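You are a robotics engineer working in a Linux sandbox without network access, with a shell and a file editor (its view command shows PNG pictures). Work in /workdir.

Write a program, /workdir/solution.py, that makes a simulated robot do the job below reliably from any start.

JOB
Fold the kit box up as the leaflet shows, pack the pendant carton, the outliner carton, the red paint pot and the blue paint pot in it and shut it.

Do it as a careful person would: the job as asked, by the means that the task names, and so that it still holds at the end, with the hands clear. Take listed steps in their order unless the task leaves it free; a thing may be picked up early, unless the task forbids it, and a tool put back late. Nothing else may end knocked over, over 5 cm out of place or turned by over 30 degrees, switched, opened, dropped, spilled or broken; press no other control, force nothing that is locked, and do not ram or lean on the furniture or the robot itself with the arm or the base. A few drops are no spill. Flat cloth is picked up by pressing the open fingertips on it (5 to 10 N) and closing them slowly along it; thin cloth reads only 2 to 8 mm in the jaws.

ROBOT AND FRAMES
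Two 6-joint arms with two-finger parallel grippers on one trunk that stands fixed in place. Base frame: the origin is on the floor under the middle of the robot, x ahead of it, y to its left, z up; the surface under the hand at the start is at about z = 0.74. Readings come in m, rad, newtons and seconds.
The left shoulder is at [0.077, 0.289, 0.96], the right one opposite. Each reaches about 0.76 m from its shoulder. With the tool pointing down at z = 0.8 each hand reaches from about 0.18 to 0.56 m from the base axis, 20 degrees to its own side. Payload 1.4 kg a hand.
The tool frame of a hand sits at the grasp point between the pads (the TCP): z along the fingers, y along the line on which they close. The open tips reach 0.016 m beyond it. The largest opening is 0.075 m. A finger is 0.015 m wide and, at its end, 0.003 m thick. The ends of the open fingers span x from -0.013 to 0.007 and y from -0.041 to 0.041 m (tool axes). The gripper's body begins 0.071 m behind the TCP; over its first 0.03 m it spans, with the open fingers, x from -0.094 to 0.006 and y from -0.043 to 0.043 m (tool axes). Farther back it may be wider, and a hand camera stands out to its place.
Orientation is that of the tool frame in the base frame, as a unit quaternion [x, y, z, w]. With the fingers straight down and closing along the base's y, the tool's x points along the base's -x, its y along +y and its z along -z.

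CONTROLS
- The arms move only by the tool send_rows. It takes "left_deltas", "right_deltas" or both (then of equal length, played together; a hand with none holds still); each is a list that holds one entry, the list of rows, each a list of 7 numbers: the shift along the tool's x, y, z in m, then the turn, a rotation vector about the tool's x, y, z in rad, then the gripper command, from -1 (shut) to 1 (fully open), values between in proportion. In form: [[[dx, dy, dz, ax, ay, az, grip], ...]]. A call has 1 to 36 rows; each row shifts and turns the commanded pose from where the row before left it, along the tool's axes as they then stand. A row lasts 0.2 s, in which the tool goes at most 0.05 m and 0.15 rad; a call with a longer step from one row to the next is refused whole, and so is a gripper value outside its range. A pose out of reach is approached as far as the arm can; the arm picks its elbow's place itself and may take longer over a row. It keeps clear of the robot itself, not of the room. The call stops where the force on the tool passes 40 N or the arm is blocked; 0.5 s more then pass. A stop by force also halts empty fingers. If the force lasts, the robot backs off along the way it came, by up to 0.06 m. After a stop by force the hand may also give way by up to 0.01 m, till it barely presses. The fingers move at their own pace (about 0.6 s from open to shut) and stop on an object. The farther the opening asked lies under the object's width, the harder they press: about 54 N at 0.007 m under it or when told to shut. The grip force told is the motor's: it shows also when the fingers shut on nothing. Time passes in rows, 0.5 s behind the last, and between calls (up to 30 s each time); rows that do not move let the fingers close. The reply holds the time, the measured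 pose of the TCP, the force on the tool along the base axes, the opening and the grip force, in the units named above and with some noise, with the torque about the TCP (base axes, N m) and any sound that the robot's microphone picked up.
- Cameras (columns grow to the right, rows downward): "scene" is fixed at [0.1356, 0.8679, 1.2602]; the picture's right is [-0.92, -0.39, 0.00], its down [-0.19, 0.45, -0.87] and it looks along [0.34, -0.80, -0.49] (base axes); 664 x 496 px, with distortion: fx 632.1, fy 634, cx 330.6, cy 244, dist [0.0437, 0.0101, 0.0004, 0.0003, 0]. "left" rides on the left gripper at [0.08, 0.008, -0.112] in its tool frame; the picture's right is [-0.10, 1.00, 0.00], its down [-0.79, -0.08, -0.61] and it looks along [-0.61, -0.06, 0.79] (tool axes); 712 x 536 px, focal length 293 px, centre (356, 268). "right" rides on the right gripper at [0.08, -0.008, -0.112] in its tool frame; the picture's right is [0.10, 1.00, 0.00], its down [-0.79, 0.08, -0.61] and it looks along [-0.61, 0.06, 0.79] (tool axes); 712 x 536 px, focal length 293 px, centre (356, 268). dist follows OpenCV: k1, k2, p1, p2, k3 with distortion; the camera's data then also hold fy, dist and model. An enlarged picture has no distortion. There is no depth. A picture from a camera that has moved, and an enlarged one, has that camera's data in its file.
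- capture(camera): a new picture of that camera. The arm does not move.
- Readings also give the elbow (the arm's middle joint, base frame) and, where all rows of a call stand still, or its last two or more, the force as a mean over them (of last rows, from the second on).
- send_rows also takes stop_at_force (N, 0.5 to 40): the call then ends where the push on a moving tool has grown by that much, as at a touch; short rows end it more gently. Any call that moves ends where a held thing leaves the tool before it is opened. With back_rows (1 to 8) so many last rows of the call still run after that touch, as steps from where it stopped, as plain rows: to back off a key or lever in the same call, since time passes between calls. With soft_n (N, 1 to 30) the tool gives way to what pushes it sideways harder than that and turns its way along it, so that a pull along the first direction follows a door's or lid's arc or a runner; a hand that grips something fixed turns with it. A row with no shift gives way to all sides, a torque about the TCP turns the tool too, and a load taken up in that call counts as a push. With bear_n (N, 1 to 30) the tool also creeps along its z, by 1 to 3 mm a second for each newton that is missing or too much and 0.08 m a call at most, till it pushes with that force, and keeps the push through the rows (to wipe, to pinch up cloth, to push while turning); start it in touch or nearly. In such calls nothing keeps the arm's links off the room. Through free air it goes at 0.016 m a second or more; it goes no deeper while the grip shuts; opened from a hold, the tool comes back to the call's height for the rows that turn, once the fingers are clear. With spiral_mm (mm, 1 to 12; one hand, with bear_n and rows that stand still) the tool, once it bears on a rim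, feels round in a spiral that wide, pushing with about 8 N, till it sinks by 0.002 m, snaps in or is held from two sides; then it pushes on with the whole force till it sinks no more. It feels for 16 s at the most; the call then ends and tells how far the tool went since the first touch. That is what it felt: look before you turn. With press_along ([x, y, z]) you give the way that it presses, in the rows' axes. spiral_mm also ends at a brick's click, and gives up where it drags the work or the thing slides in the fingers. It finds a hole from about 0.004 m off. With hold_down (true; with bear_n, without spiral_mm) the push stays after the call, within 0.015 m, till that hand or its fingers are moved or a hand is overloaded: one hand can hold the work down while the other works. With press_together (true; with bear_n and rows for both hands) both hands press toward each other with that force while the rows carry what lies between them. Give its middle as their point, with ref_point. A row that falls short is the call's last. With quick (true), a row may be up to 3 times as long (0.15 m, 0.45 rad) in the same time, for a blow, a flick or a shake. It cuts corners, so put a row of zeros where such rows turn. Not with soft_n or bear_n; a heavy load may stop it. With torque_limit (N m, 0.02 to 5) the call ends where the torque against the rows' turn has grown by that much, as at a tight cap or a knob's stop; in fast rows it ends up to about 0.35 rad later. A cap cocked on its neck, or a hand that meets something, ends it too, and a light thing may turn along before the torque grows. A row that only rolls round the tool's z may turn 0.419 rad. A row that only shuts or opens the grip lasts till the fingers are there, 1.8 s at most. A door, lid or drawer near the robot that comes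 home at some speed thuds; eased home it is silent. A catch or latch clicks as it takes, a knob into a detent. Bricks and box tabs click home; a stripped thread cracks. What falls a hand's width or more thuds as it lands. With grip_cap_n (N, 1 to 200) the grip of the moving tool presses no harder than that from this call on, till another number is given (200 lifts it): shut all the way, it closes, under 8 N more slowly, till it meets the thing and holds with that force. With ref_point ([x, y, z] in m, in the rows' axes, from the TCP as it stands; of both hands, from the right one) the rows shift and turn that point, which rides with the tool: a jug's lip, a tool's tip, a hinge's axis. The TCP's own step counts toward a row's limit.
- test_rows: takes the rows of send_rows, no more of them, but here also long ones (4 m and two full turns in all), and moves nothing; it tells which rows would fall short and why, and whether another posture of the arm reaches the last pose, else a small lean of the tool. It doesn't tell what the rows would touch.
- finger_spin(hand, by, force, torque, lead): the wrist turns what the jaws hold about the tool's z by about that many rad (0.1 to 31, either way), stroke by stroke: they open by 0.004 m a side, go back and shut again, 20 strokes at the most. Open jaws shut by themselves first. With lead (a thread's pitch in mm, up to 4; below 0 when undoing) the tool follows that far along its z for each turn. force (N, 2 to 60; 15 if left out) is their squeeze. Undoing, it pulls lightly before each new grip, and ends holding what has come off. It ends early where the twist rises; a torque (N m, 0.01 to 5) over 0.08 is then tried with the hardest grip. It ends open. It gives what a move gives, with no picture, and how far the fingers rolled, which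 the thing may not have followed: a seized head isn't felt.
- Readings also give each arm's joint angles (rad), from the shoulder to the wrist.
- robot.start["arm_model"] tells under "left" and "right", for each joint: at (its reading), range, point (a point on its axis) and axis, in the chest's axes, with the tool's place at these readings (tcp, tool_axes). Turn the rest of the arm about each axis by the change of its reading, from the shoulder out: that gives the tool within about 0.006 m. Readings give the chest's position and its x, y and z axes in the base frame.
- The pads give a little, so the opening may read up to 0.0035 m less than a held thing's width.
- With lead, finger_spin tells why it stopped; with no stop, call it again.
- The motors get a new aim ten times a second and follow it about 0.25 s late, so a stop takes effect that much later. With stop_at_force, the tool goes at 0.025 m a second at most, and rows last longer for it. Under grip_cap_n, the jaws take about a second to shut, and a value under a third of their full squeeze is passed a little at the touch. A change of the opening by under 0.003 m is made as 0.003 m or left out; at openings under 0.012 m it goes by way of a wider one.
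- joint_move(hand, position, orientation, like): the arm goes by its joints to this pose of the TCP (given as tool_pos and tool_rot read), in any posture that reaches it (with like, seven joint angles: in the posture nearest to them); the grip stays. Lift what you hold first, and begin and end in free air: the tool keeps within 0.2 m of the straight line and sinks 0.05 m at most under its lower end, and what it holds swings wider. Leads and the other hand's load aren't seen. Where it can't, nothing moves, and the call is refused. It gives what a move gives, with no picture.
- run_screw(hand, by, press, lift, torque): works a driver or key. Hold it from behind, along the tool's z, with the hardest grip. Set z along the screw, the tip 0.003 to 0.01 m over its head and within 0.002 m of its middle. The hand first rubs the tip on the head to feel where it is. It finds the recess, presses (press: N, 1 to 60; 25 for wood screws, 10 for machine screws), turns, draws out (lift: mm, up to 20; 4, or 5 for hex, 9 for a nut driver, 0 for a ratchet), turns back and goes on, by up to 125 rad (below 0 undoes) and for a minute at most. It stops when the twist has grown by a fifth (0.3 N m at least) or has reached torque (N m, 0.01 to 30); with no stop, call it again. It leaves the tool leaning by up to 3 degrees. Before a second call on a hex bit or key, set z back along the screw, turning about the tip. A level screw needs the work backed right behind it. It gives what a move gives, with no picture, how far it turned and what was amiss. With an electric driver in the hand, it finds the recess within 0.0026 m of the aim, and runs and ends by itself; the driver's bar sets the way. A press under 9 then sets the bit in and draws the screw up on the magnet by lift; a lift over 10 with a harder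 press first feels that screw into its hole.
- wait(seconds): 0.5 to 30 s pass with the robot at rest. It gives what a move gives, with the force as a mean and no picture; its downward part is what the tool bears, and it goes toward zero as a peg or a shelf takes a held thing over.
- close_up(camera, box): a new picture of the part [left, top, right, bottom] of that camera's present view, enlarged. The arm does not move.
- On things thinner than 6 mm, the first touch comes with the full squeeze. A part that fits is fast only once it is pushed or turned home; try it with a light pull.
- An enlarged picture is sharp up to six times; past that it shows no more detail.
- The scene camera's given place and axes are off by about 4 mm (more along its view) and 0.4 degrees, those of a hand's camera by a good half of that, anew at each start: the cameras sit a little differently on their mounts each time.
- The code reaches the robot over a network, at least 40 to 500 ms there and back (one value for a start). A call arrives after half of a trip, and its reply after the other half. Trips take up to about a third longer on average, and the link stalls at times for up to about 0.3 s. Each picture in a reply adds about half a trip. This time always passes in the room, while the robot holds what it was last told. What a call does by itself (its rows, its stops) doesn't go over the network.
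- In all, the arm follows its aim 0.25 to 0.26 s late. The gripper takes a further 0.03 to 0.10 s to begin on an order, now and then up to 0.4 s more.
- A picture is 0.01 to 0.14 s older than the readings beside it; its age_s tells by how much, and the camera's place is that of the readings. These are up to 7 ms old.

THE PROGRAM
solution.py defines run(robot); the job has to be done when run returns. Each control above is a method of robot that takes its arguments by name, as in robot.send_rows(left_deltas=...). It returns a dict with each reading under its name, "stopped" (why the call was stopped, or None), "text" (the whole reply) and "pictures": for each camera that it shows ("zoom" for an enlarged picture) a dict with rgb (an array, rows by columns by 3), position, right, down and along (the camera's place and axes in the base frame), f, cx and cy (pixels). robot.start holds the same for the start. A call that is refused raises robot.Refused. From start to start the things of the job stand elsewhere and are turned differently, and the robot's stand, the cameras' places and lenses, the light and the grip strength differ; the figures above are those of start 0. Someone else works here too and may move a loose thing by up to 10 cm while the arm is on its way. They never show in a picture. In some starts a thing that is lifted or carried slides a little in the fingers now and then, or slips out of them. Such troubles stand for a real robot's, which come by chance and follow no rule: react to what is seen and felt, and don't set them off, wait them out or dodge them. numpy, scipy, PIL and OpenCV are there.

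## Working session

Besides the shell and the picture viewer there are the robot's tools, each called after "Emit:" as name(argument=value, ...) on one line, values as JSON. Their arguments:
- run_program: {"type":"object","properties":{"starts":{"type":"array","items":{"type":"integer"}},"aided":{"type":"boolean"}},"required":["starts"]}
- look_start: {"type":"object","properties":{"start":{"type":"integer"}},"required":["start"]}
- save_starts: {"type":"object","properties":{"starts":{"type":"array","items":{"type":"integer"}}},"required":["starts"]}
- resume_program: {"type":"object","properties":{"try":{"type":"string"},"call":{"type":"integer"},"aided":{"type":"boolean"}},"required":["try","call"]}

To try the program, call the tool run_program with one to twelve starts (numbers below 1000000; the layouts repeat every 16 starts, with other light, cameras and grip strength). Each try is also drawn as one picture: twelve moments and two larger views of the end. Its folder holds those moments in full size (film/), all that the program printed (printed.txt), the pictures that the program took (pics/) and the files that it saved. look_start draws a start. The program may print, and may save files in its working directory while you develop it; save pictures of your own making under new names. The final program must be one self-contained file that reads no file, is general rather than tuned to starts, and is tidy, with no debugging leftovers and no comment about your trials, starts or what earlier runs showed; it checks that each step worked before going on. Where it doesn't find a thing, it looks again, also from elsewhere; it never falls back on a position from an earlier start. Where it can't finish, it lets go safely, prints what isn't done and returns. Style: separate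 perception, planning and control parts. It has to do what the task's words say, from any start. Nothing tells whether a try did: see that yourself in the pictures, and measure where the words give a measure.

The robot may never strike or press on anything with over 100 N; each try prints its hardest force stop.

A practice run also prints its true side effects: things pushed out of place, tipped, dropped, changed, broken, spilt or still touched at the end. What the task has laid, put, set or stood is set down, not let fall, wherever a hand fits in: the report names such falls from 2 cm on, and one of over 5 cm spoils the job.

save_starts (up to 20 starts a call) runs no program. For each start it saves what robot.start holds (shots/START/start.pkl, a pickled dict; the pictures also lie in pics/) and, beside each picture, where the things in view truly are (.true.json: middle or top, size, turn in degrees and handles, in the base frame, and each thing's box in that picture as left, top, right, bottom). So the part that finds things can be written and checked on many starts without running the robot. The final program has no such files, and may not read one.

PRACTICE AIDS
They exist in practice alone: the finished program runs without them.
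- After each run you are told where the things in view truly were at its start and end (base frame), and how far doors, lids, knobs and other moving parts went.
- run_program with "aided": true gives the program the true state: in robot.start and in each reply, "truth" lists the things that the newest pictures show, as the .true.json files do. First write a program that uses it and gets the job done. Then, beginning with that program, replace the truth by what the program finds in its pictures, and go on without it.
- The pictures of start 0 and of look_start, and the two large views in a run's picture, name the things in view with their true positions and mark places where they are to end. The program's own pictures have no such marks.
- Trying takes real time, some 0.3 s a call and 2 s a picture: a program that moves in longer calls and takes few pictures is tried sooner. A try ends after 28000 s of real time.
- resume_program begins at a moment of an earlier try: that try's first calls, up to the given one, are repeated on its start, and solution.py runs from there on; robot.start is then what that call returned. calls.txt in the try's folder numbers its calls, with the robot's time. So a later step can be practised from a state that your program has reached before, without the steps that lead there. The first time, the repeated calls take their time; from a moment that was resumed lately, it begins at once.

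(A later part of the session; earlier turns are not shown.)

Emit:
run_program(starts=[39,41,42,43,44,45,46,47,48,49,50,51])

```text
start 39: the program ran to its end; ended at 2605 s after 983 calls; force stops 0; side effects: none; picture: runs/067_start39/film.png
truly, at the start (base frame, m): kit box middle [0.458, 0.154, 0.741], turned 0.0 degrees; pendant carton middle [0.467, -0.142, 0.75], turned -23.0 degrees; kit box inside top [0.458, 0.156, 0.743], turned 0.0 degrees; outliner carton middle [0.403, -0.282, 0.75], turned -3.0 degrees; red paint pot middle [0.269, 0.054, 0.752], turned 173.0 degrees; blue paint pot middle [0.321, -0.14, 0.752], turned -171.0 degrees; kit box left side middle [0.355, 0.154, 0.741], turned to -0.0 degrees (shut 90.0, open 0.0); kit box left front ear middle [0.355, 0.047, 0.741], turned to -0.0 degrees (shut 90.0, open 0.0); kit box inner wall middle [0.458, -0.013, 0.741], turned to -0.0 degrees (shut 90.0, open 0.0); kit box wall top middle [0.458, 0.016, 0.741], turned to -0.0 degrees (shut 90.0, open 0.0); kit box left back ear middle [0.355, 0.262, 0.741], turned to 0.0 degrees (shut 90.0, open 0.0); kit box front wall middle [0.458, 0.046, 0.741], turned to -0.0 degrees (shut 90.0, open 0.0); kit box back wall middle [0.458, 0.262, 0.741], turned to -0.0 degrees (shut 90.0, open 0.0); kit box left lid wing middle [0.366, 0.369, 0.741], turned to 0.0 degrees (shut 90.0, open 0.0); kit box right side middle [0.561, 0.154, 0.741], turned to -0.0 degrees (shut 90.0, open 0.0); kit box right front ear middle [0.561, 0.047, 0.741], turned to -0.0 degrees (shut 90.0, open 0.0)
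truly, at the end (base frame, m): kit box middle [0.371, 0.012, 0.741], turned -1.0 degrees; kit box left back ear middle [0.325, 0.091, 0.768], turned to 89.5 degrees (shut 90.0, open 0.0); kit box back wall middle [0.372, 0.095, 0.768], turned to 87.8 degrees (shut 90.0, open 0.0); kit box wall top middle [0.37, -0.066, 0.795], turned to 88.6 degrees (shut 90.0, open 0.0); kit box front wall middle [0.369, -0.07, 0.768], turned to 89.5 degrees (shut 90.0, open 0.0); kit box inner wall middle [0.37, -0.062, 0.768], turned to 90.6 degrees (shut 90.0, open 0.0); kit box lid flap middle [0.37, -0.058, 0.766], turned to 85.1 degrees (shut 90.0, open 0.0); kit box lid middle [0.371, 0.019, 0.791], turned to 94.7 degrees (shut 90.0, open 0.0); kit box left lid wing middle [0.3, 0.018, 0.771], turned to 93.4 degrees (shut 90.0, open 0.0); kit box left side middle [0.294, 0.013, 0.768], turned to 89.7 degrees (shut 90.0, open 0.0); kit box right side middle [0.447, 0.011, 0.768], turned to 89.7 degrees (shut 90.0, open 0.0)
truly, parts that move: kit box left side turns from 90 (shut) to 0 (open) degrees: -0 at the start, -0 to 135.8 on the way, 89.7 at the end; kit box left front ear turns from 90 (shut) to 0 (open) degrees: -0 at the start, -2.8 to 162.5 on the way, 89.6 at the end; kit box inner wall turns from 90 (shut) to 0 (open) degrees: -0 at the start, -0.1 to 123.7 on the way, 90.6 at the end; kit box wall top turns from 90 (shut) to 0 (open) degrees: -0 at the start, -3.2 to 91.1 on the way, 88.6 at the end; kit box left back ear turns from 90 (shut) to 0 (open) degrees: 0 at the start, -2.8 to 148.2 on the way, 89.5 at the end; kit box front wall turns from 90 (shut) to 0 (open) degrees: -0 at the start, -1 to 91.4 on the way, 89.5 at the end; kit box back wall turns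 from 90 (shut) to 0 (open) degrees: -0 at the start, -1.2 to 90.5 on the way, 87.8 at the end; kit box left lid wing turns from 90 (shut) to 0 (open) degrees: 0 at the start, 0 to 156.3 on the way, 93.4 at the end
The box is folded, packed and shut.

start 41: the program ran to its end; ended at 2213 s after 910 calls; force stops 0; side effects: none; picture: runs/067_start41/film.png
truly, at the start (base frame, m): kit box middle [0.352, 0.036, 0.741], turned 2.0 degrees; pendant carton middle [0.513, -0.124, 0.75], turned -108.0 degrees; kit box inside top [0.352, 0.038, 0.743], turned 2.0 degrees; outliner carton middle [0.46, -0.248, 0.75], turned 120.0 degrees; red paint pot middle [0.482, -0.34, 0.752], turned 46.0 degrees; blue paint pot middle [0.301, -0.224, 0.752], turned -71.0 degrees; kit box left side middle [0.249, 0.033, 0.741], turned to -0.0 degrees (shut 90.0, open 0.0); kit box left front ear middle [0.252, -0.075, 0.741], turned to -0.0 degrees (shut 90.0, open 0.0); kit box inner wall middle [0.357, -0.132, 0.741], turned to -0.0 degrees (shut 90.0, open 0.0); kit box left back ear middle [0.246, 0.14, 0.741], turned to 0.0 degrees (shut 90.0, open 0.0); kit box front wall middle [0.355, -0.072, 0.741], turned to -0.0 degrees (shut 90.0, open 0.0); kit box wall top middle [0.356, -0.102, 0.741], turned to -0.0 degrees (shut 90.0, open 0.0); kit box back wall middle [0.348, 0.144, 0.741], turned to -0.0 degrees (shut 90.0, open 0.0); kit box right side middle [0.455, 0.039, 0.741], turned to -0.0 degrees (shut 90.0, open 0.0); kit box right front ear middle [0.458, -0.068, 0.741], turned to -0.0 degrees (shut 90.0, open 0.0); kit box right back ear middle [0.451, 0.147, 0.741], turned to 0.0 degrees (shut 90.0, open 0.0)
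truly, at the end (base frame, m): kit box middle [0.368, 0.017, 0.741], turned 0.0 degrees; kit box left back ear middle [0.32, 0.095, 0.768], turned to 89.5 degrees (shut 90.0, open 0.0); kit box back wall middle [0.367, 0.1, 0.768], turned to 87.8 degrees (shut 90.0, open 0.0); kit box wall top middle [0.368, -0.061, 0.795], turned to 90.5 degrees (shut 90.0, open 0.0); kit box front wall middle [0.368, -0.065, 0.768], turned to 89.5 degrees (shut 90.0, open 0.0); kit box inner wall middle [0.368, -0.058, 0.768], turned to 88.8 degrees (shut 90.0, open 0.0); kit box lid flap middle [0.368, -0.053, 0.766], turned to 85.1 degrees (shut 90.0, open 0.0); kit box lid middle [0.368, 0.024, 0.791], turned to 94.7 degrees (shut 90.0, open 0.0); kit box left lid wing middle [0.298, 0.021, 0.771], turned to 96.9 degrees (shut 90.0, open 0.0); kit box left side middle [0.291, 0.017, 0.768], turned to 89.7 degrees (shut 90.0, open 0.0); kit box right side middle [0.444, 0.018, 0.768], turned to 89.7 degrees (shut 90.0, open 0.0)
truly, parts that move: kit box left side turns from 90 (shut) to 0 (open) degrees: -0 at the start, -0 to 139.5 on the way, 89.7 at the end; kit box left front ear turns from 90 (shut) to 0 (open) degrees: -0 at the start, -10.1 to 154.3 on the way, 89.6 at the end; kit box inner wall turns from 90 (shut) to 0 (open) degrees: -0 at the start, -0.1 to 124 on the way, 88.8 at the end; kit box left back ear turns from 90 (shut) to 0 (open) degrees: 0 at the start, -10.1 to 155.6 on the way, 89.5 at the end; kit box front wall turns from 90 (shut) to 0 (open) degrees: -0 at the start, -0.3 to 91.7 on the way, 89.5 at the end; kit box wall top turns from 90 (shut) to 0 (open) degrees: -0 at the start, -0.1 to 92.7 on the way, 90.5 at the end; kit box back wall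 turns from 90 (shut) to 0 (open) degrees: -0 at the start, -1.3 to 90.5 on the way, 87.8 at the end; kit box right side turns from 90 (shut) to 0 (open) degrees: -0 at the start, -0 to 139.8 on the way, 89.7 at the end
The box is folded, packed and shut.

start 42: the program ran to its end; ended at 41 s after 26 calls; force stops 0; side effects: none; picture: runs/067_start42/film.png
truly, at the start (base frame, m): kit box middle [0.324, 0.196, 0.741], turned 79.0 degrees; pendant carton middle [0.501, 0.017, 0.75], turned -64.0 degrees; kit box inside top [0.322, 0.197, 0.743], turned 79.0 degrees; outliner carton middle [0.375, -0.013, 0.75], turned -2.0 degrees; red paint pot middle [0.557, 0.269, 0.752], turned -132.0 degrees; blue paint pot middle [0.252, 0.017, 0.752], turned 84.0 degrees; kit box right back ear middle [0.238, 0.318, 0.741], turned to 0.0 degrees (shut 90.0, open 0.0); kit box right side middle [0.344, 0.297, 0.741], turned to -0.0 degrees (shut 90.0, open 0.0); kit box back wall middle [0.218, 0.217, 0.741], turned to -0.0 degrees (shut 90.0, open 0.0); kit box left side middle [0.304, 0.095, 0.741], turned to -0.0 degrees (shut 90.0, open 0.0); kit box right lid wing middle [0.131, 0.329, 0.741], turned to 0.0 degrees (shut 90.0, open 0.0); kit box right front ear middle [0.449, 0.276, 0.741], turned to -0.0 degrees (shut 90.0, open 0.0); kit box lid middle [0.117, 0.237, 0.741], turned to -0.0 degrees (shut 90.0, open 0.0); kit box front wall middle [0.43, 0.175, 0.741], turned to -0.0 degrees (shut 90.0, open 0.0); kit box left back ear middle [0.198, 0.116, 0.741], turned to 0.0 degrees (shut 90.0, open 0.0); kit box left front ear middle [0.409, 0.074, 0.741], turned to -0.0 degrees (shut 90.0, open 0.0)
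truly, at the end (base frame, m): kit box middle [0.324, 0.196, 0.741], turned 79.0 degrees; pendant carton middle [0.501, 0.017, 0.75], turned -64.0 degrees; kit box inside top [0.322, 0.197, 0.743], turned 79.0 degrees; outliner carton middle [0.375, -0.013, 0.75], turned -2.0 degrees; red paint pot middle [0.557, 0.269, 0.752], turned -132.0 degrees; blue paint pot middle [0.252, 0.017, 0.752], turned 84.0 degrees; kit box right back ear middle [0.238, 0.318, 0.741], turned to 0.0 degrees (shut 90.0, open 0.0); kit box right side middle [0.344, 0.297, 0.741], turned to -0.0 degrees (shut 90.0, open 0.0); kit box back wall middle [0.218, 0.217, 0.741], turned to -0.0 degrees (shut 90.0, open 0.0); kit box right lid wing middle [0.131, 0.329, 0.741], turned to 0.0 degrees (shut 90.0, open 0.0); kit box right front ear middle [0.449, 0.276, 0.741], turned to -0.0 degrees (shut 90.0, open 0.0); kit box lid middle [0.117, 0.237, 0.741], turned to -0.0 degrees (shut 90.0, open 0.0); kit box front wall middle [0.43, 0.175, 0.741], turned to -0.0 degrees (shut 90.0, open 0.0); kit box left back ear middle [0.198, 0.116, 0.741], turned to 0.0 degrees (shut 90.0, open 0.0); kit box wall top middle [0.459, 0.169, 0.741], turned to -0.0 degrees (shut 90.0, open 0.0); kit box left side middle [0.304, 0.095, 0.741], turned to -0.0 degrees (shut 90.0, open 0.0)
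truly, parts that move: kit box right back ear turns from 90 (shut) to 0 (open) degrees: 0 at the start, 0 to 0 on the way, 0 at the end; kit box right side turns from 90 (shut) to 0 (open) degrees: -0 at the start, -0 to -0 on the way, -0 at the end; kit box back wall turns from 90 (shut) to 0 (open) degrees: -0 at the start, -0 to -0 on the way, -0 at the end; kit box left side turns from 90 (shut) to 0 (open) degrees: -0 at the start, -0 to -0 on the way, -0 at the end; kit box right lid wing turns from 90 (shut) to 0 (open) degrees: 0 at the start, 0 to 0 on the way, 0 at the end; kit box right front ear turns from 90 (shut) to 0 (open) degrees: -0 at the start, -0 to -0 on the way, -0 at the end; kit box lid turns from 90 (shut) to 0 (open) degrees: -0 at the start, -0 to -0 on the way, -0 at the end; kit box front wall turns from 90 (shut) to 0 (open) degrees: -0 at the start, -0 to -0 on the way, -0 at the end
Trying again: the right arm did not get through: stopped in row 14 (right hand): the arm was blocked; the commanded pose is now the measured one
Trying again: the right arm did not get through: stopped in row 4 (right hand): the arm was blocked (forearm on something outside); the commanded pose is now the measured one
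Trying again: the right arm did not get through: stopped in row 7 (right hand): the arm was blocked; the commanded pose is now the measured one
Stopped: blank, table, leaflet and items were not all found. Not done: everything.
The hands could not be parked: the right arm did not get through: stopped in row 7 (right hand): the arm was blocked; the commanded pose is now the measured one.

start 43: the program ran to its end; ended at 2386 s after 927 calls; force stops 0; side effects: none; picture: runs/067_start43/film.png
truly, at the start (base frame, m): kit box middle [0.45, 0.18, 0.741], turned 39.0 degrees; pendant carton middle [0.583, -0.075, 0.75], turned -94.0 degrees; kit box inside top [0.449, 0.181, 0.743], turned 39.0 degrees; outliner carton middle [0.337, 0.026, 0.75], turned 131.0 degrees; red paint pot middle [0.662, -0.046, 0.752], turned 57.0 degrees; blue paint pot middle [0.471, -0.167, 0.752], turned -46.0 degrees; kit box left side middle [0.369, 0.116, 0.741], turned to -0.0 degrees (shut 90.0, open 0.0); kit box left back ear middle [0.302, 0.2, 0.741], turned to 0.0 degrees (shut 90.0, open 0.0); kit box left front ear middle [0.436, 0.032, 0.741], turned to -0.0 degrees (shut 90.0, open 0.0); kit box back wall middle [0.382, 0.265, 0.741], turned to -0.0 degrees (shut 90.0, open 0.0); kit box left lid wing middle [0.243, 0.29, 0.741], turned to 0.0 degrees (shut 90.0, open 0.0); kit box front wall middle [0.517, 0.096, 0.741], turned to -0.0 degrees (shut 90.0, open 0.0); kit box lid middle [0.317, 0.345, 0.741], turned to 0.0 degrees (shut 90.0, open 0.0); kit box wall top middle [0.536, 0.072, 0.741], turned to -0.0 degrees (shut 90.0, open 0.0); kit box right side middle [0.53, 0.245, 0.741], turned to -0.0 degrees (shut 90.0, open 0.0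); kit box inner wall middle [0.554, 0.049, 0.741], turned to -0.0 degrees (shut 90.0, open 0.0)
truly, at the end (base frame, m): kit box middle [0.372, 0.016, 0.741], turned -1.0 degrees; kit box left back ear middle [0.325, 0.095, 0.768], turned to 89.5 degrees (shut 90.0, open 0.0); kit box back wall middle [0.373, 0.099, 0.768], turned to 87.8 degrees (shut 90.0, open 0.0); kit box wall top middle [0.371, -0.062, 0.795], turned to 87.9 degrees (shut 90.0, open 0.0); leaflet middle [0.586, 0.387, 0.873], turned -54.0 degrees; kit box front wall middle [0.371, -0.066, 0.768], turned to 89.5 degrees (shut 90.0, open 0.0); kit box inner wall middle [0.371, -0.059, 0.769], turned to 91.3 degrees (shut 90.0, open 0.0); kit box lid flap middle [0.371, -0.054, 0.766], turned to 85.1 degrees (shut 90.0, open 0.0); kit box lid middle [0.372, 0.023, 0.791], turned to 94.7 degrees (shut 90.0, open 0.0); kit box left lid wing middle [0.301, 0.022, 0.771], turned to 95.0 degrees (shut 90.0, open 0.0); kit box left side middle [0.295, 0.017, 0.768], turned to 89.7 degrees (shut 90.0, open 0.0); kit box right side middle [0.448, 0.015, 0.768], turned to 89.7 degrees (shut 90.0, open 0.0)
truly, parts that move: kit box left side turns from 90 (shut) to 0 (open) degrees: -0 at the start, -0 to 138.6 on the way, 89.7 at the end; kit box left back ear turns from 90 (shut) to 0 (open) degrees: 0 at the start, -8.1 to 152.6 on the way, 89.5 at the end; kit box left front ear turns from 90 (shut) to 0 (open) degrees: -0 at the start, -8.1 to 159.6 on the way, 89.6 at the end; kit box back wall turns from 90 (shut) to 0 (open) degrees: -0 at the start, -1.4 to 90.5 on the way, 87.8 at the end; kit box left lid wing turns from 90 (shut) to 0 (open) degrees: 0 at the start, 0 to 159.4 on the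 way, 95 at the end; kit box front wall turns from 90 (shut) to 0 (open) degrees: -0 at the start, -0.3 to 91.7 on the way, 89.5 at the end; kit box lid turns from 90 (shut) to 0 (open) degrees: 0 at the start, -0.4 to 94.7 on the way, 94.7 at the end; kit box wall top turns from 90 (shut) to 0 (open) degrees: -0 at the start, -0.1 to 90 on the way, 87.9 at the end
The box is folded, packed and shut.

start 44: the program ran to its end; ended at 2460 s after 972 calls; force stops 0; side effects: none; picture: runs/067_start44/film.png
truly, at the start (base frame, m): kit box middle [0.388, 0.133, 0.741], turned -33.0 degrees; pendant carton middle [0.377, -0.26, 0.75], turned 34.0 degrees; kit box inside top [0.389, 0.134, 0.743], turned -33.0 degrees; outliner carton middle [0.569, -0.236, 0.75], turned -131.0 degrees; red paint pot middle [0.358, -0.175, 0.752], turned -16.0 degrees; blue paint pot middle [0.285, -0.202, 0.752], turned -153.0 degrees; kit box front wall middle [0.328, 0.042, 0.741], turned to -0.0 degrees (shut 90.0, open 0.0); kit box left front ear middle [0.243, 0.099, 0.741], turned to -0.0 degrees (shut 90.0, open 0.0); kit box left side middle [0.301, 0.189, 0.741], turned to -0.0 degrees (shut 90.0, open 0.0); kit box wall top middle [0.312, 0.017, 0.741], turned to -0.0 degrees (shut 90.0, open 0.0); kit box inner wall middle [0.296, -0.007, 0.741], turned to 0.0 degrees (shut 90.0, open 0.0); kit box right front ear middle [0.415, -0.014, 0.741], turned to -0.0 degrees (shut 90.0, open 0.0); kit box right side middle [0.474, 0.076, 0.741], turned to -0.0 degrees (shut 90.0, open 0.0); kit box back wall middle [0.447, 0.223, 0.741], turned to -0.0 degrees (shut 90.0, open 0.0); kit box left back ear middle [0.36, 0.279, 0.741], turned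 to 0.0 degrees (shut 90.0, open 0.0); kit box right back ear middle [0.533, 0.167, 0.741], turned to 0.0 degrees (shut 90.0, open 0.0)
truly, at the end (base frame, m): kit box middle [0.375, 0.02, 0.741], turned 0.0 degrees; kit box left back ear middle [0.327, 0.098, 0.768], turned to 89.5 degrees (shut 90.0, open 0.0); kit box back wall middle [0.374, 0.102, 0.768], turned to 87.8 degrees (shut 90.0, open 0.0); kit box wall top middle [0.375, -0.059, 0.795], turned to 86.7 degrees (shut 90.0, open 0.0); kit box front wall middle [0.375, -0.062, 0.768], turned to 89.5 degrees (shut 90.0, open 0.0); kit box inner wall middle [0.375, -0.055, 0.769], turned to 92.5 degrees (shut 90.0, open 0.0); kit box lid middle [0.375, 0.027, 0.791], turned to 94.7 degrees (shut 90.0, open 0.0); kit box left lid wing middle [0.304, 0.024, 0.771], turned to 94.8 degrees (shut 90.0, open 0.0); kit box left side middle [0.298, 0.019, 0.768], turned to 89.7 degrees (shut 90.0, open 0.0); kit box right side middle [0.451, 0.02, 0.768], turned to 89.7 degrees (shut 90.0, open 0.0)
truly, parts that move: kit box front wall turns from 90 (shut) to 0 (open) degrees: -0 at the start, -0.3 to 90.6 on the way, 89.5 at the end; kit box left front ear turns from 90 (shut) to 0 (open) degrees: -0 at the start, -4.8 to 145.8 on the way, 89.6 at the end; kit box left side turns from 90 (shut) to 0 (open) degrees: -0 at the start, -0 to 137 on the way, 89.7 at the end; kit box wall top turns from 90 (shut) to 0 (open) degrees: -0 at the start, -0.1 to 89.2 on the way, 86.7 at the end; kit box inner wall turns from 90 (shut) to 0 (open) degrees: 0 at the start, 0 to 124.3 on the way, 92.5 at the end; kit box right front ear turns from 90 (shut) to 0 (open) degrees: -0 at the start, -3.4 to 143.6 on the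 way, 89.6 at the end; kit box right side turns from 90 (shut) to 0 (open) degrees: -0 at the start, -0 to 136.3 on the way, 89.7 at the end; kit box back wall turns from 90 (shut) to 0 (open) degrees: -0 at the start, -1.7 to 90.5 on the way, 87.8 at the end
The box is folded, packed and shut.

start 45: the program ran to its end; ended at 2601 s after 1055 calls; force stops 2, the hardest at 40 N; side effects: none; picture: runs/067_start45/film.png
truly, at the start (base frame, m): kit box middle [0.481, -0.054, 0.741], turned 10.0 degrees; pendant carton middle [0.617, -0.298, 0.75], turned -176.0 degrees; kit box inside top [0.481, -0.053, 0.743], turned 10.0 degrees; outliner carton middle [0.444, -0.366, 0.75], turned 154.0 degrees; red paint pot middle [0.59, -0.379, 0.752], turned -123.0 degrees; blue paint pot middle [0.356, -0.256, 0.752], turned -105.0 degrees; kit box left back ear middle [0.361, 0.033, 0.741], turned to 0.0 degrees (shut 90.0, open 0.0); kit box left side middle [0.38, -0.072, 0.741], turned to -0.0 degrees (shut 90.0, open 0.0); kit box left lid wing middle [0.353, 0.141, 0.741], turned to 0.0 degrees (shut 90.0, open 0.0); kit box back wall middle [0.462, 0.052, 0.741], turned to -0.0 degrees (shut 90.0, open 0.0); kit box left front ear middle [0.399, -0.178, 0.741], turned to -0.0 degrees (shut 90.0, open 0.0); kit box lid middle [0.444, 0.154, 0.741], turned to 0.0 degrees (shut 90.0, open 0.0); kit box front wall middle [0.501, -0.161, 0.741], turned to -0.0 degrees (shut 90.0, open 0.0); kit box inner wall middle [0.511, -0.219, 0.741], turned to -0.0 degrees (shut 90.0, open 0.0); kit box wall top middle [0.506, -0.19, 0.741], turned to -0.0 degrees (shut 90.0, open 0.0); kit box lid flap middle [0.427, 0.25, 0.741], turned to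 0.0 degrees (shut 90.0, open 0.0)
truly, at the end (base frame, m): kit box middle [0.366, 0.018, 0.741], turned -1.0 degrees; kit box left back ear middle [0.321, 0.098, 0.768], turned to 89.5 degrees (shut 90.0, open 0.0); kit box back wall middle [0.368, 0.101, 0.768], turned to 87.8 degrees (shut 90.0, open 0.0); kit box wall top middle [0.364, -0.06, 0.795], turned to 83.7 degrees (shut 90.0, open 0.0); kit box front wall middle [0.364, -0.063, 0.768], turned to 89.5 degrees (shut 90.0, open 0.0); kit box inner wall middle [0.364, -0.056, 0.769], turned to 95.5 degrees (shut 90.0, open 0.0); kit box lid flap middle [0.364, -0.052, 0.766], turned to 85.1 degrees (shut 90.0, open 0.0); kit box lid middle [0.366, 0.025, 0.791], turned to 94.7 degrees (shut 90.0, open 0.0); kit box left lid wing middle [0.296, 0.025, 0.771], turned to 94.6 degrees (shut 90.0, open 0.0); kit box left side middle [0.289, 0.02, 0.768], turned to 89.8 degrees (shut 90.0, open 0.0); cream rosebud middle [0.5, 0.639, 0.806], turned -90.0 degrees; kit box right side middle [0.443, 0.017, 0.768], turned to 89.7 degrees (shut 90.0, open 0.0); red rosebud middle [0.581, 0.64, 0.806], turned -90.0 degrees
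truly, parts that move: kit box left back ear turns from 90 (shut) to 0 (open) degrees: 0 at the start, -5.6 to 157.2 on the way, 89.5 at the end; kit box left side turns from 90 (shut) to 0 (open) degrees: -0 at the start, -0 to 137.4 on the way, 89.8 at the end; kit box left lid wing turns from 90 (shut) to 0 (open) degrees: 0 at the start, 0 to 158.1 on the way, 94.6 at the end; kit box back wall turns from 90 (shut) to 0 (open) degrees: -0 at the start, -1 to 90.5 on the way, 87.8 at the end; kit box left front ear turns from 90 (shut) to 0 (open) degrees: -0 at the start, -5.7 to 143.4 on the way, 89.6 at the end; kit box lid turns from 90 (shut) to 0 (open) degrees: 0 at the start, -0.6 to 94.7 on the way, 94.7 at the end; kit box front wall turns from 90 (shut) to 0 (open) degrees: -0 at the start, -1.1 to 92.2 on the way, 89.5 at the end; kit box inner wall turns from 90 (shut) to 0 (open) degrees: -0 at the start, -0.1 to 124 on the way, 95.5 at the end
Trying again: the right arm did not get through: stopped in row 4 (right hand): the force on the tool passed its limit at 40 N (the readings are from after the stop); the commanded pose is now the measured one
Trying again: the left arm did not get through: stopped in row 4 (left hand): the force on the tool passed its limit at 40 N (the readings are from after the stop); the commanded pose is now the measured one
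The box is folded, packed and shut.

start 46: the program ran to its end; ended at 2332 s after 940 calls; force stops 0; side effects: none; picture: runs/067_start46/film.png
truly, at the start (base frame, m): kit box middle [0.343, 0.113, 0.741], turned -29.0 degrees; pendant carton middle [0.319, -0.325, 0.75], turned 14.0 degrees; kit box inside top [0.344, 0.114, 0.743], turned -29.0 degrees; outliner carton middle [0.483, -0.174, 0.75], turned 30.0 degrees; red paint pot middle [0.24, -0.16, 0.752], turned -21.0 degrees; blue paint pot middle [0.243, -0.253, 0.752], turned -8.0 degrees; kit box front wall middle [0.29, 0.018, 0.741], turned to -0.0 degrees (shut 90.0, open 0.0); kit box wall top middle [0.275, -0.008, 0.741], turned to -0.0 degrees (shut 90.0, open 0.0); kit box left front ear middle [0.2, 0.069, 0.741], turned to -0.0 degrees (shut 90.0, open 0.0); kit box inner wall middle [0.261, -0.034, 0.741], turned to -0.0 degrees (shut 90.0, open 0.0); kit box left side middle [0.253, 0.163, 0.741], turned to -0.0 degrees (shut 90.0, open 0.0); kit box right front ear middle [0.38, -0.031, 0.741], turned to -0.0 degrees (shut 90.0, open 0.0); kit box right side middle [0.433, 0.062, 0.741], turned to -0.0 degrees (shut 90.0, open 0.0); kit box back wall middle [0.396, 0.207, 0.741], turned to -0.0 degrees (shut 90.0, open 0.0); kit box left back ear middle [0.306, 0.257, 0.741], turned to 0.0 degrees (shut 90.0, open 0.0); kit box right back ear middle [0.485, 0.156, 0.741], turned to 0.0 degrees (shut 90.0, open 0.0)
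truly, at the end (base frame, m): kit box left back ear middle [0.322, 0.098, 0.768], turned to 89.8 degrees (shut 90.0, open 0.0); kit box back wall middle [0.37, 0.101, 0.768], turned to 87.8 degrees (shut 90.0, open 0.0); kit box wall top middle [0.365, -0.06, 0.795], turned to 87.6 degrees (shut 90.0, open 0.0); kit box front wall middle [0.365, -0.063, 0.768], turned to 89.5 degrees (shut 90.0, open 0.0); kit box inner wall middle [0.365, -0.056, 0.769], turned to 91.6 degrees (shut 90.0, open 0.0); kit box lid middle [0.368, 0.025, 0.791], turned to 94.7 degrees (shut 90.0, open 0.0); kit box left lid wing middle [0.297, 0.025, 0.771], turned to 93.8 degrees (shut 90.0, open 0.0); kit box left side middle [0.291, 0.021, 0.768], turned to 89.7 degrees (shut 90.0, open 0.0); kit box right side middle [0.444, 0.016, 0.768], turned to 89.7 degrees (shut 90.0, open 0.0)
truly, parts that move: kit box front wall turns from 90 (shut) to 0 (open) degrees: -0 at the start, -0.3 to 91.5 on the way, 89.5 at the end; kit box wall top turns from 90 (shut) to 0 (open) degrees: -0 at the start, -0.4 to 90 on the way, 87.6 at the end; kit box left front ear turns from 90 (shut) to 0 (open) degrees: -0 at the start, -6.8 to 154.4 on the way, 89.6 at the end; kit box inner wall turns from 90 (shut) to 0 (open) degrees: -0 at the start, -0.1 to 122.4 on the way, 91.6 at the end; kit box left side turns from 90 (shut) to 0 (open) degrees: -0 at the start, -0 to 137.9 on the way, 89.7 at the end; kit box right front ear turns from 90 (shut) to 0 (open) degrees: -0 at the start, -10.2 to 150.9 on the way, 89.6 at the end; kit box right side turns from 90 (shut) to 0 (open) degrees: -0 at the start, -0 to 139.6 on the way, 89.7 at the end; kit box back wall turns from 90 (shut) to 0 (open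) degrees: -0 at the start, -1.4 to 90.5 on the way, 87.8 at the end
Trying again: the left arm did not get through: row 4 (row 4: the arm would meet the robot's body; short by 0.003 m and 0.0 rad)
The box is folded, packed and shut.

start 47: the program ran to its end; ended at 2726 s after 1079 calls; force stops 0; side effects: none; picture: runs/067_start47/film.png
truly, at the start (base frame, m): kit box middle [0.491, 0.007, 0.741], turned -23.0 degrees; pendant carton middle [0.368, -0.182, 0.75], turned -115.0 degrees; kit box inside top [0.492, 0.009, 0.743], turned -23.0 degrees; outliner carton middle [0.358, -0.311, 0.75], turned -156.0 degrees; red paint pot middle [0.659, -0.175, 0.752], turned -70.0 degrees; blue paint pot middle [0.579, -0.286, 0.752], turned 83.0 degrees; kit box left side middle [0.396, 0.047, 0.741], turned to -0.0 degrees (shut 90.0, open 0.0); kit box left back ear middle [0.438, 0.146, 0.741], turned to 0.0 degrees (shut 90.0, open 0.0); kit box left front ear middle [0.354, -0.052, 0.741], turned to -0.0 degrees (shut 90.0, open 0.0); kit box inner wall middle [0.426, -0.147, 0.741], turned to 0.0 degrees (shut 90.0, open 0.0); kit box wall top middle [0.437, -0.12, 0.741], turned to -0.0 degrees (shut 90.0, open 0.0); kit box back wall middle [0.533, 0.107, 0.741], turned to -0.0 degrees (shut 90.0, open 0.0); kit box front wall middle [0.449, -0.092, 0.741], turned to -0.0 degrees (shut 90.0, open 0.0); kit box left lid wing middle [0.49, 0.241, 0.741], turned to 0.0 degrees (shut 90.0, open 0.0); kit box right front ear middle [0.544, -0.132, 0.741], turned to -0.0 degrees (shut 90.0, open 0.0); kit box lid middle [0.574, 0.202, 0.741], turned to 0.0 degrees (shut 90.0, open 0.0)
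truly, at the end (base frame, m): kit box middle [0.371, 0.017, 0.741], turned -1.0 degrees; kit box left back ear middle [0.325, 0.096, 0.768], turned to 89.5 degrees (shut 90.0, open 0.0); kit box back wall middle [0.372, 0.1, 0.768], turned to 87.8 degrees (shut 90.0, open 0.0); kit box wall top middle [0.37, -0.061, 0.795], turned to 88.3 degrees (shut 90.0, open 0.0); kit box left front ear middle [0.323, -0.06, 0.768], turned to 89.6 degrees (shut 90.0, open 0.0); kit box front wall middle [0.37, -0.064, 0.768], turned to 89.5 degrees (shut 90.0, open 0.0); kit box inner wall middle [0.37, -0.057, 0.769], turned to 90.9 degrees (shut 90.0, open 0.0); kit box lid flap middle [0.37, -0.053, 0.766], turned to 85.1 degrees (shut 90.0, open 0.0); kit box lid middle [0.371, 0.025, 0.791], turned to 94.7 degrees (shut 90.0, open 0.0); kit box left lid wing middle [0.3, 0.023, 0.771], turned to 92.0 degrees (shut 90.0, open 0.0); kit box left side middle [0.294, 0.018, 0.768], turned to 89.7 degrees (shut 90.0, open 0.0); kit box right side middle [0.448, 0.017, 0.768], turned to 89.7 degrees (shut 90.0, open 0.0)
truly, parts that move: kit box left side turns from 90 (shut) to 0 (open) degrees: -0 at the start, -0 to 136.2 on the way, 89.7 at the end; kit box left back ear turns from 90 (shut) to 0 (open) degrees: 0 at the start, -3.4 to 153.7 on the way, 89.5 at the end; kit box left front ear turns from 90 (shut) to 0 (open) degrees: -0 at the start, -3.4 to 152.1 on the way, 89.6 at the end; kit box inner wall turns from 90 (shut) to 0 (open) degrees: 0 at the start, 0 to 123.5 on the way, 90.9 at the end; kit box wall top turns from 90 (shut) to 0 (open) degrees: -0 at the start, -0.1 to 90.9 on the way, 88.3 at the end; kit box back wall turns from 90 (shut) to 0 (open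) degrees: -0 at the start, -1.8 to 90.5 on the way, 87.8 at the end; kit box front wall turns from 90 (shut) to 0 (open) degrees: -0 at the start, -0.3 to 91.1 on the way, 89.5 at the end; kit box left lid wing turns from 90 (shut) to 0 (open) degrees: 0 at the start, 0 to 154.2 on the way, 92 at the end
Trying again: the right arm did not get through: row 2 (row 2: the arm would meet the other arm; short by 0.008 m and 0.0 rad)
The box is folded, packed and shut.

start 48: the program ran to its end; ended at 2643 s after 1130 calls; force stops 1, the hardest at 40 N; side effects: none; picture: runs/067_start48/film.png
truly, at the start (base frame, m): kit box middle [0.39, 0.134, 0.741], turned -17.0 degrees; pendant carton middle [0.564, -0.222, 0.75], turned -150.0 degrees; kit box inside top [0.391, 0.136, 0.743], turned -17.0 degrees; outliner carton middle [0.446, -0.129, 0.75], turned -173.0 degrees; red paint pot middle [0.59, -0.005, 0.752], turned 13.0 degrees; blue paint pot middle [0.33, -0.154, 0.752], turned -10.0 degrees; kit box left front ear middle [0.261, 0.061, 0.741], turned to -0.0 degrees (shut 90.0, open 0.0); kit box left side middle [0.292, 0.164, 0.741], turned to -0.0 degrees (shut 90.0, open 0.0); kit box front wall middle [0.359, 0.031, 0.741], turned to -0.0 degrees (shut 90.0, open 0.0); kit box wall top middle [0.35, 0.002, 0.741], turned to -0.0 degrees (shut 90.0, open 0.0); kit box inner wall middle [0.342, -0.026, 0.741], turned to -0.0 degrees (shut 90.0, open 0.0); kit box left back ear middle [0.323, 0.267, 0.741], turned to 0.0 degrees (shut 90.0, open 0.0); kit box right front ear middle [0.458, 0.002, 0.741], turned to -0.0 degrees (shut 90.0, open 0.0); kit box right side middle [0.489, 0.104, 0.741], turned to -0.0 degrees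 (shut 90.0, open 0.0); kit box back wall middle [0.422, 0.238, 0.741], turned to -0.0 degrees (shut 90.0, open 0.0); kit box right back ear middle [0.52, 0.207, 0.741], turned to 0.0 degrees (shut 90.0, open 0.0)
truly, at the end (base frame, m): kit box back wall middle [0.374, 0.1, 0.768], turned to 87.8 degrees (shut 90.0, open 0.0); kit box wall top middle [0.37, -0.061, 0.795], turned to 90.1 degrees (shut 90.0, open 0.0); kit box front wall middle [0.37, -0.064, 0.768], turned to 89.5 degrees (shut 90.0, open 0.0); kit box inner wall middle [0.37, -0.057, 0.768], turned to 89.1 degrees (shut 90.0, open 0.0); kit box lid middle [0.372, 0.025, 0.791], turned to 94.7 degrees (shut 90.0, open 0.0); kit box left lid wing middle [0.301, 0.024, 0.771], turned to 90.8 degrees (shut 90.0, open 0.0); kit box left side middle [0.296, 0.02, 0.768], turned to 89.7 degrees (shut 90.0, open 0.0); kit box right lid wing middle [0.442, 0.02, 0.771], turned to 96.2 degrees (shut 90.0, open 0.0); kit box right side middle [0.449, 0.016, 0.768], turned to 89.7 degrees (shut 90.0, open 0.0)
truly, parts that move: kit box left front ear turns from 90 (shut) to 0 (open) degrees: -0 at the start, -4.6 to 160.5 on the way, 89.6 at the end; kit box left side turns from 90 (shut) to 0 (open) degrees: -0 at the start, -0 to 136.9 on the way, 89.7 at the end; kit box front wall turns from 90 (shut) to 0 (open) degrees: -0 at the start, -0.4 to 92.6 on the way, 89.5 at the end; kit box wall top turns from 90 (shut) to 0 (open) degrees: -0 at the start, -1.9 to 92.9 on the way, 90.1 at the end; kit box inner wall turns from 90 (shut) to 0 (open) degrees: -0 at the start, -0.1 to 124.4 on the way, 89.1 at the end; kit box left back ear turns from 90 (shut) to 0 (open) degrees: 0 at the start,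 -4.6 to 153.7 on the way, 89.5 at the end; kit box right front ear turns from 90 (shut) to 0 (open) degrees: -0 at the start, -2.1 to 141.7 on the way, 89.6 at the end; kit box right side turns from 90 (shut) to 0 (open) degrees: -0 at the start, -0 to 135.4 on the way, 89.7 at the end
Trying again: the right arm did not get through: stopped in row 1 (right hand): the force on the tool passed its limit at 40 N (the readings are from after the stop); the commanded pose is now the measured one
Trying again: the left arm did not get through: stopped in row 5 (left hand): the arm was blocked (hand on something outside); the commanded pose is now the measured one
The box is folded, packed and shut.

start 49: the program ran to its end; ended at 2213 s after 951 calls; force stops 0; side effects: none; picture: runs/067_start49/film.png
truly, at the start (base frame, m): kit box middle [0.444, -0.022, 0.741], turned 3.0 degrees; pendant carton middle [0.312, -0.241, 0.75], turned 121.0 degrees; kit box inside top [0.444, -0.02, 0.743], turned 3.0 degrees; outliner carton middle [0.489, -0.314, 0.75], turned 147.0 degrees; red paint pot middle [0.315, -0.37, 0.752], turned -9.0 degrees; blue paint pot middle [0.598, -0.253, 0.752], turned -165.0 degrees; kit box left side middle [0.341, -0.027, 0.741], turned to -0.0 degrees (shut 90.0, open 0.0); kit box left back ear middle [0.336, 0.08, 0.741], turned to 0.0 degrees (shut 90.0, open 0.0); kit box left front ear middle [0.347, -0.135, 0.741], turned to -0.0 degrees (shut 90.0, open 0.0); kit box back wall middle [0.438, 0.086, 0.741], turned to -0.0 degrees (shut 90.0, open 0.0); kit box inner wall middle [0.453, -0.189, 0.741], turned to -0.0 degrees (shut 90.0, open 0.0); kit box front wall middle [0.45, -0.13, 0.741],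 turned to -0.0 degrees (shut 90.0, open 0.0); kit box left lid wing middle [0.341, 0.188, 0.741], turned to 0.0 degrees (shut 90.0, open 0.0); kit box wall top middle [0.451, -0.16, 0.741], turned to -0.0 degrees (shut 90.0, open 0.0); kit box lid middle [0.433, 0.189, 0.741], turned to 0.0 degrees (shut 90.0, open 0.0); kit box right side middle [0.547, -0.017, 0.741], turned to -0.0 degrees (shut 90.0, open 0.0)
truly, at the end (base frame, m): kit box middle [0.369, 0.017, 0.741], turned 0.0 degrees; kit box back wall middle [0.37, 0.1, 0.768], turned to 87.8 degrees (shut 90.0, open 0.0); kit box wall top middle [0.369, -0.062, 0.795], turned to 89.4 degrees (shut 90.0, open 0.0); kit box front wall middle [0.369, -0.065, 0.768], turned to 89.5 degrees (shut 90.0, open 0.0); kit box inner wall middle [0.369, -0.058, 0.768], turned to 89.9 degrees (shut 90.0, open 0.0); kit box lid flap middle [0.369, -0.053, 0.766], turned to 85.1 degrees (shut 90.0, open 0.0); kit box lid middle [0.369, 0.024, 0.791], turned to 94.7 degrees (shut 90.0, open 0.0); kit box left lid wing middle [0.299, 0.022, 0.771], turned to 96.2 degrees (shut 90.0, open 0.0); kit box left side middle [0.293, 0.017, 0.768], turned to 89.7 degrees (shut 90.0, open 0.0); kit box right side middle [0.446, 0.017, 0.768], turned to 89.7 degrees (shut 90.0, open 0.0)
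truly, parts that move: kit box left side turns from 90 (shut) to 0 (open) degrees: -0 at the start, -0 to 136.9 on the way, 89.7 at the end; kit box left back ear turns from 90 (shut) to 0 (open) degrees: 0 at the start, -4.8 to 149.8 on the way, 89.5 at the end; kit box left front ear turns from 90 (shut) to 0 (open) degrees: -0 at the start, -4.8 to 155.8 on the way, 89.6 at the end; kit box back wall turns from 90 (shut) to 0 (open) degrees: -0 at the start, -1 to 90.5 on the way, 87.8 at the end; kit box inner wall turns from 90 (shut) to 0 (open) degrees: -0 at the start, -0 to 125 on the way, 89.9 at the end; kit box front wall turns from 90 (shut) to 0 (open) degrees: -0 at the start, -0.3 to 92.7 on the way, 89.5 at the end; kit box left lid wing turns from 90 (shut) to 0 (open) degrees: 0 at the start, 0 to 161.3 on the way, 96.2 at the end; kit box wall top turns from 90 (shut) to 0 (open) degrees: -0 at the start, -0 to 91.2 on the way, 89.4 at the end
Trying again: the right arm did not get through: row 1 (row 1: the arm would meet the other arm; short by 0.011 m and 0.035 rad)
The box is folded, packed and shut.

start 50: the program ran to its end; ended at 2230 s after 898 calls; force stops 0; side effects: none; picture: runs/067_start50/film.png
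truly, at the start (base frame, m): kit box middle [0.353, 0.021, 0.741], turned 6.0 degrees; pendant carton middle [0.511, -0.253, 0.75], turned -118.0 degrees; kit box inside top [0.353, 0.023, 0.743], turned 6.0 degrees; outliner carton middle [0.425, -0.324, 0.75], turned 69.0 degrees; red paint pot middle [0.3, -0.248, 0.752], turned 129.0 degrees; blue paint pot middle [0.24, -0.404, 0.752], turned -111.0 degrees; kit box left side middle [0.25, 0.01, 0.741], turned to -0.0 degrees (shut 90.0, open 0.0); kit box left back ear middle [0.239, 0.117, 0.741], turned to 0.0 degrees (shut 90.0, open 0.0); kit box left front ear middle [0.263, -0.097, 0.741], turned to -0.0 degrees (shut 90.0, open 0.0); kit box back wall middle [0.341, 0.129, 0.741], turned to -0.0 degrees (shut 90.0, open 0.0); kit box front wall middle [0.365, -0.086, 0.741], turned to -0.0 degrees (shut 90.0, open 0.0); kit box wall top middle [0.368, -0.116, 0.741], turned to -0.0 degrees (shut 90.0, open 0.0); kit box right side middle [0.455, 0.033, 0.741], turned to -0.0 degrees (shut 90.0, open 0.0); kit box inner wall middle [0.372, -0.145, 0.741], turned to -0.0 degrees (shut 90.0, open 0.0); kit box right back ear middle [0.443, 0.14, 0.741], turned to 0.0 degrees (shut 90.0, open 0.0); kit box right front ear middle [0.467, -0.074, 0.741], turned to -0.0 degrees (shut 90.0, open 0.0)
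truly, at the end (base frame, m): kit box middle [0.372, 0.018, 0.741], turned -3.0 degrees; kit box back wall middle [0.377, 0.101, 0.768], turned to 87.8 degrees (shut 90.0, open 0.0); kit box wall top middle [0.368, -0.06, 0.795], turned to 87.2 degrees (shut 90.0, open 0.0); kit box front wall middle [0.368, -0.063, 0.768], turned to 89.5 degrees (shut 90.0, open 0.0); kit box inner wall middle [0.368, -0.056, 0.769], turned to 92.1 degrees (shut 90.0, open 0.0); kit box lid flap middle [0.369, -0.052, 0.766], turned to 85.1 degrees (shut 90.0, open 0.0); kit box left lid wing middle [0.304, 0.027, 0.771], turned to 97.6 degrees (shut 90.0, open 0.0); kit box lid middle [0.373, 0.025, 0.791], turned to 94.7 degrees (shut 90.0, open 0.0); kit box left side middle [0.296, 0.022, 0.768], turned to 89.7 degrees (shut 90.0, open 0.0); red rosebud middle [0.481, 0.64, 0.806], turned -90.0 degrees; kit box right side middle [0.449, 0.014, 0.768], turned to 89.7 degrees (shut 90.0, open 0.0); leaflet middle [0.657, 0.148, 0.873], turned -83.0 degrees; red rosebud middle [0.481, 0.715, 0.806], turned -90.0 degrees
truly, parts that move: kit box left side turns from 90 (shut) to 0 (open) degrees: -0 at the start, -0 to 140.4 on the way, 89.7 at the end; kit box left back ear turns from 90 (shut) to 0 (open) degrees: 0 at the start, -11.9 to 148.4 on the way, 89.5 at the end; kit box left front ear turns from 90 (shut) to 0 (open) degrees: -0 at the start, -11.9 to 157.2 on the way, 89.6 at the end; kit box back wall turns from 90 (shut) to 0 (open) degrees: -0 at the start, -1.2 to 90.5 on the way, 87.8 at the end; kit box front wall turns from 90 (shut) to 0 (open) degrees: -0 at the start, -0.2 to 91.9 on the way, 89.5 at the end; kit box wall top turns from 90 (shut) to 0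 (open) degrees: -0 at the start, -0.1 to 88.5 on the way, 87.2 at the end; kit box right side turns from 90 (shut) to 0 (open) degrees: -0 at the start, -0 to 138 on the way, 89.7 at the end; kit box inner wall turns from 90 (shut) to 0 (open) degrees: -0 at the start, -0.1 to 124 on the way, 92.1 at the end
The box is folded, packed and shut.

start 51: the program ran to its end; ended at 2421 s after 984 calls; force stops 0; side effects: none; picture: runs/067_start51/film.png
truly, at the start (base frame, m): kit box middle [0.476, 0.111, 0.741], turned 11.0 degrees; pendant carton middle [0.465, -0.229, 0.75], turned 135.0 degrees; kit box inside top [0.475, 0.112, 0.743], turned 11.0 degrees; outliner carton middle [0.503, -0.137, 0.75], turned 15.0 degrees; red paint pot middle [0.488, -0.309, 0.752], turned -92.0 degrees; blue paint pot middle [0.64, -0.234, 0.752], turned -90.0 degrees; kit box left side middle [0.374, 0.092, 0.741], turned to -0.0 degrees (shut 90.0, open 0.0); kit box left back ear middle [0.354, 0.197, 0.741], turned to 0.0 degrees (shut 90.0, open 0.0); kit box left front ear middle [0.394, -0.014, 0.741], turned to -0.0 degrees (shut 90.0, open 0.0); kit box back wall middle [0.455, 0.217, 0.741], turned to -0.0 degrees (shut 90.0, open 0.0); kit box front wall middle [0.496, 0.004, 0.741], turned to -0.0 degrees (shut 90.0, open 0.0); kit box wall top middle [0.501, -0.025, 0.741], turned to -0.0 degrees (shut 90.0, open 0.0); kit box left lid wing middle [0.345, 0.304, 0.741], turned to 0.0 degrees (shut 90.0, open 0.0); kit box inner wall middle [0.507, -0.054, 0.741], turned to -0.0 degrees (shut 90.0, open 0.0); kit box right side middle [0.577, 0.13, 0.741], turned to -0.0 degrees (shut 90.0, open 0.0); kit box lid middle [0.436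, 0.318, 0.741], turned to 0.0 degrees (shut 90.0, open 0.0)
truly, at the end (base frame, m): kit box middle [0.365, 0.019, 0.741], turned -1.0 degrees; kit box left back ear middle [0.32, 0.098, 0.768], turned to 89.5 degrees (shut 90.0, open 0.0); kit box back wall middle [0.367, 0.102, 0.768], turned to 87.8 degrees (shut 90.0, open 0.0); kit box wall top middle [0.364, -0.06, 0.795], turned to 86.9 degrees (shut 90.0, open 0.0); kit box front wall middle [0.364, -0.063, 0.768], turned to 89.5 degrees (shut 90.0, open 0.0); kit box inner wall middle [0.364, -0.056, 0.769], turned to 92.3 degrees (shut 90.0, open 0.0); kit box lid middle [0.366, 0.026, 0.791], turned to 94.7 degrees (shut 90.0, open 0.0); kit box left lid wing middle [0.294, 0.025, 0.771], turned to 92.1 degrees (shut 90.0, open 0.0); kit box left side middle [0.289, 0.02, 0.768], turned to 89.7 degrees (shut 90.0, open 0.0); kit box right side middle [0.442, 0.017, 0.768], turned to 89.7 degrees (shut 90.0, open 0.0)
truly, parts that move: kit box left side turns from 90 (shut) to 0 (open) degrees: -0 at the start, -0 to 134.8 on the way, 89.7 at the end; kit box left back ear turns from 90 (shut) to 0 (open) degrees: 0 at the start, -1.1 to 158.6 on the way, 89.5 at the end; kit box left front ear turns from 90 (shut) to 0 (open) degrees: -0 at the start, -1.2 to 141.1 on the way, 89.6 at the end; kit box back wall turns from 90 (shut) to 0 (open) degrees: -0 at the start, -1.5 to 90.5 on the way, 87.8 at the end; kit box front wall turns from 90 (shut) to 0 (open) degrees: -0 at the start, -0.3 to 91.2 on the way, 89.5 at the end; kit box wall top turns from 90 (shut) to 0 (open) degrees: -0 at the start, -1.4 to 89.3 on the way, 86.9 at the end; kit box left lid wing turns from 90 (shut) to 0 (open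) degrees: 0 at the start, 0 to 154.8 on the way, 92.1 at the end; kit box inner wall turns from 90 (shut) to 0 (open) degrees: -0 at the start, -0.1 to 122.4 on the way, 92.3 at the end
The box is folded, packed and shut.
```

View /workdir/runs/067_start42/film.png

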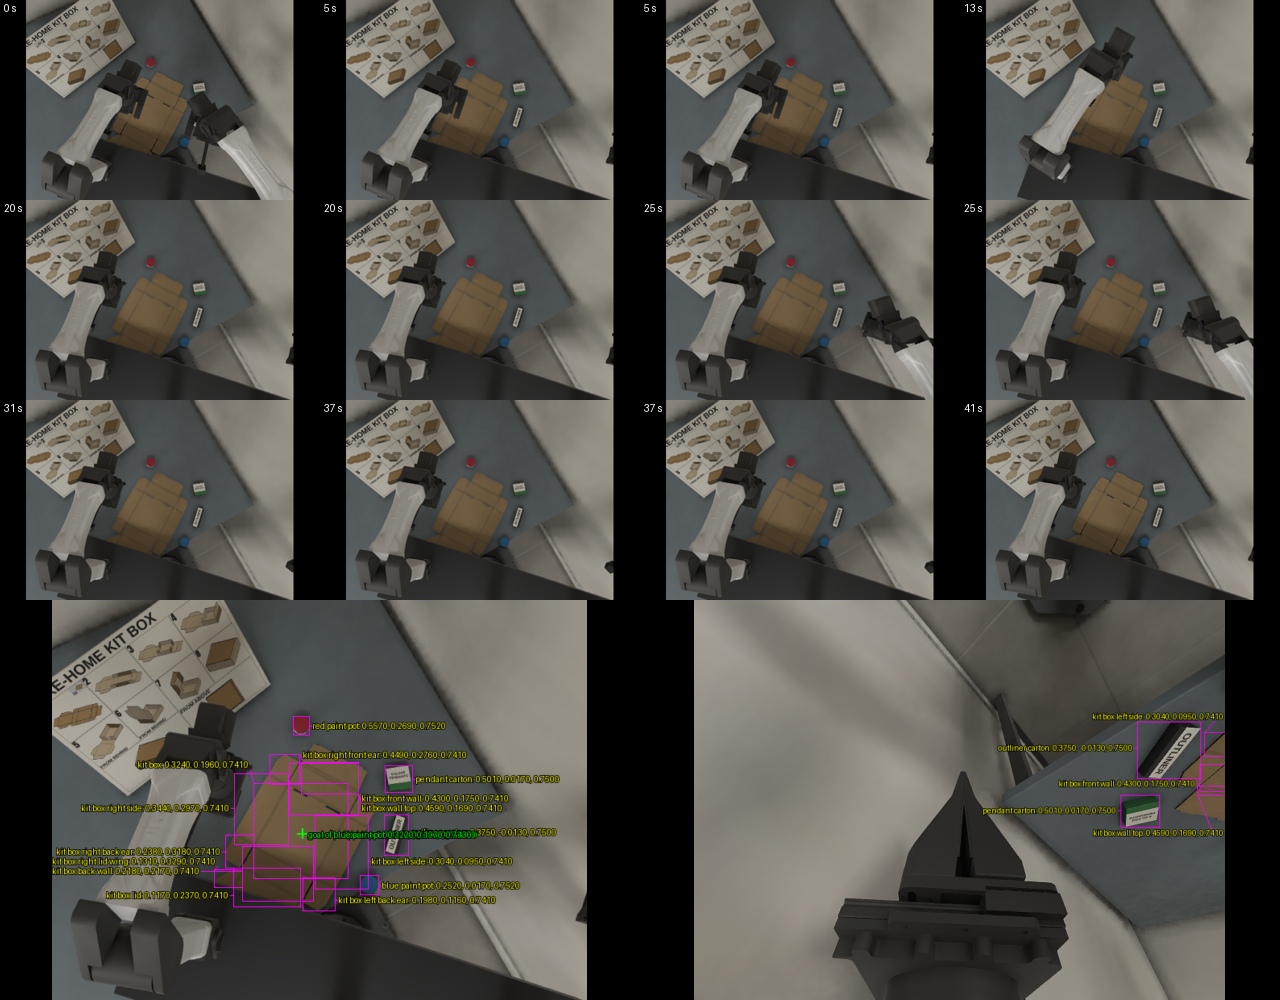

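```bash
cd /workdir; cat runs/067_start42/calls.txt | cut -c1-150; ls runs/067_start42/pics; for d in runs/06[34]_*; do echo -n "${d#runs/} "; head -1 $d/log.txt | cut -c1-30; done | paste - - -
```

```text
1 3.5 s send_rows
2 4.3 s joint_move
3 5.3 s send_rows
4 9.0 s send_rows
5 9.0 s capture
6 12.7 s send_rows
7 12.8 s capture
8 15.1 s send_rows
9 15.2 s capture
10 16.9 s send_rows
11 17.0 s capture
12 20.1 s send_rows
13 25.3 s send_rows
14 25.4 s capture
15 29.1 s send_rows
16 29.1 s capture
17 31.4 s send_rows
18 32.3 s joint_move
19 33.5 s send_rows
20 33.6 s capture
21 34.5 s joint_move
22 35.8 s send_rows
23 36.6 s joint_move
24 38.5 s send_rows
25 39.3 s joint_move
26 41.3 s send_rows
000_left.json
000_left.png
000_right.json
000_right.png
000_scene.json
000_scene.png
006_left.json
006_left.png
009_left.json
009_left.png
011_left.json
011_left.png
013_left.json
013_left.png
018_right.json
018_right.png
020_right.json
020_right.png
025_right.json
025_right.png
063_start10 table [ 495 -245] 44 pen[500  	063_start16     regain right [-13.  26. -5	063_start18 table [ 190 -575] 0 pen[ 515 -
063_start19     lag right [-10. -10.  30. 	063_start20 table [ 190 -420] 0 pen[488   	063_start21 table [ 240 -475] 0 pen[ 623 -
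063_start22 table [ 235 -520] 0 pen[ 593 -	063_start23 table [ 190 -430] 0 pen[ 470 -	063_start24 table [ 240 -580] 0 pen[ 545 -
063_start25 table [ 235 -475] 0 pen[ 515 -	063_start26 table [ 495 -245] 44 pen[500  	063_start27 table [ 560 -375] 44 pen[581 -
064_start28 table [ 240 -430] 0 pen[ 377 -	064_start29     regain left [  0.  28. -46	064_start30 table [ 195 -470] 0 pen[ 323 -
064_start31 table [ 290 -525] 0 pen[ 374 -	064_start32 table [ 240 -425] 0 pen[ 563 -	064_start33 table [ 240 -525] 0 pen[ 314 -
064_start34 table [ 195 -575] 0 pen[ 515 -	064_start35 table [ 290 -525] 0 pen[ 464 -	064_start36 table [ 190 -425] 0 pen[488   
064_start37 table [ 240 -480] 0 pen[ 623 -	064_start38 table [ 240 -525] 0 pen[ 593 -	064_start40 table [ 240 -580] 0 pen[ 545 -
```

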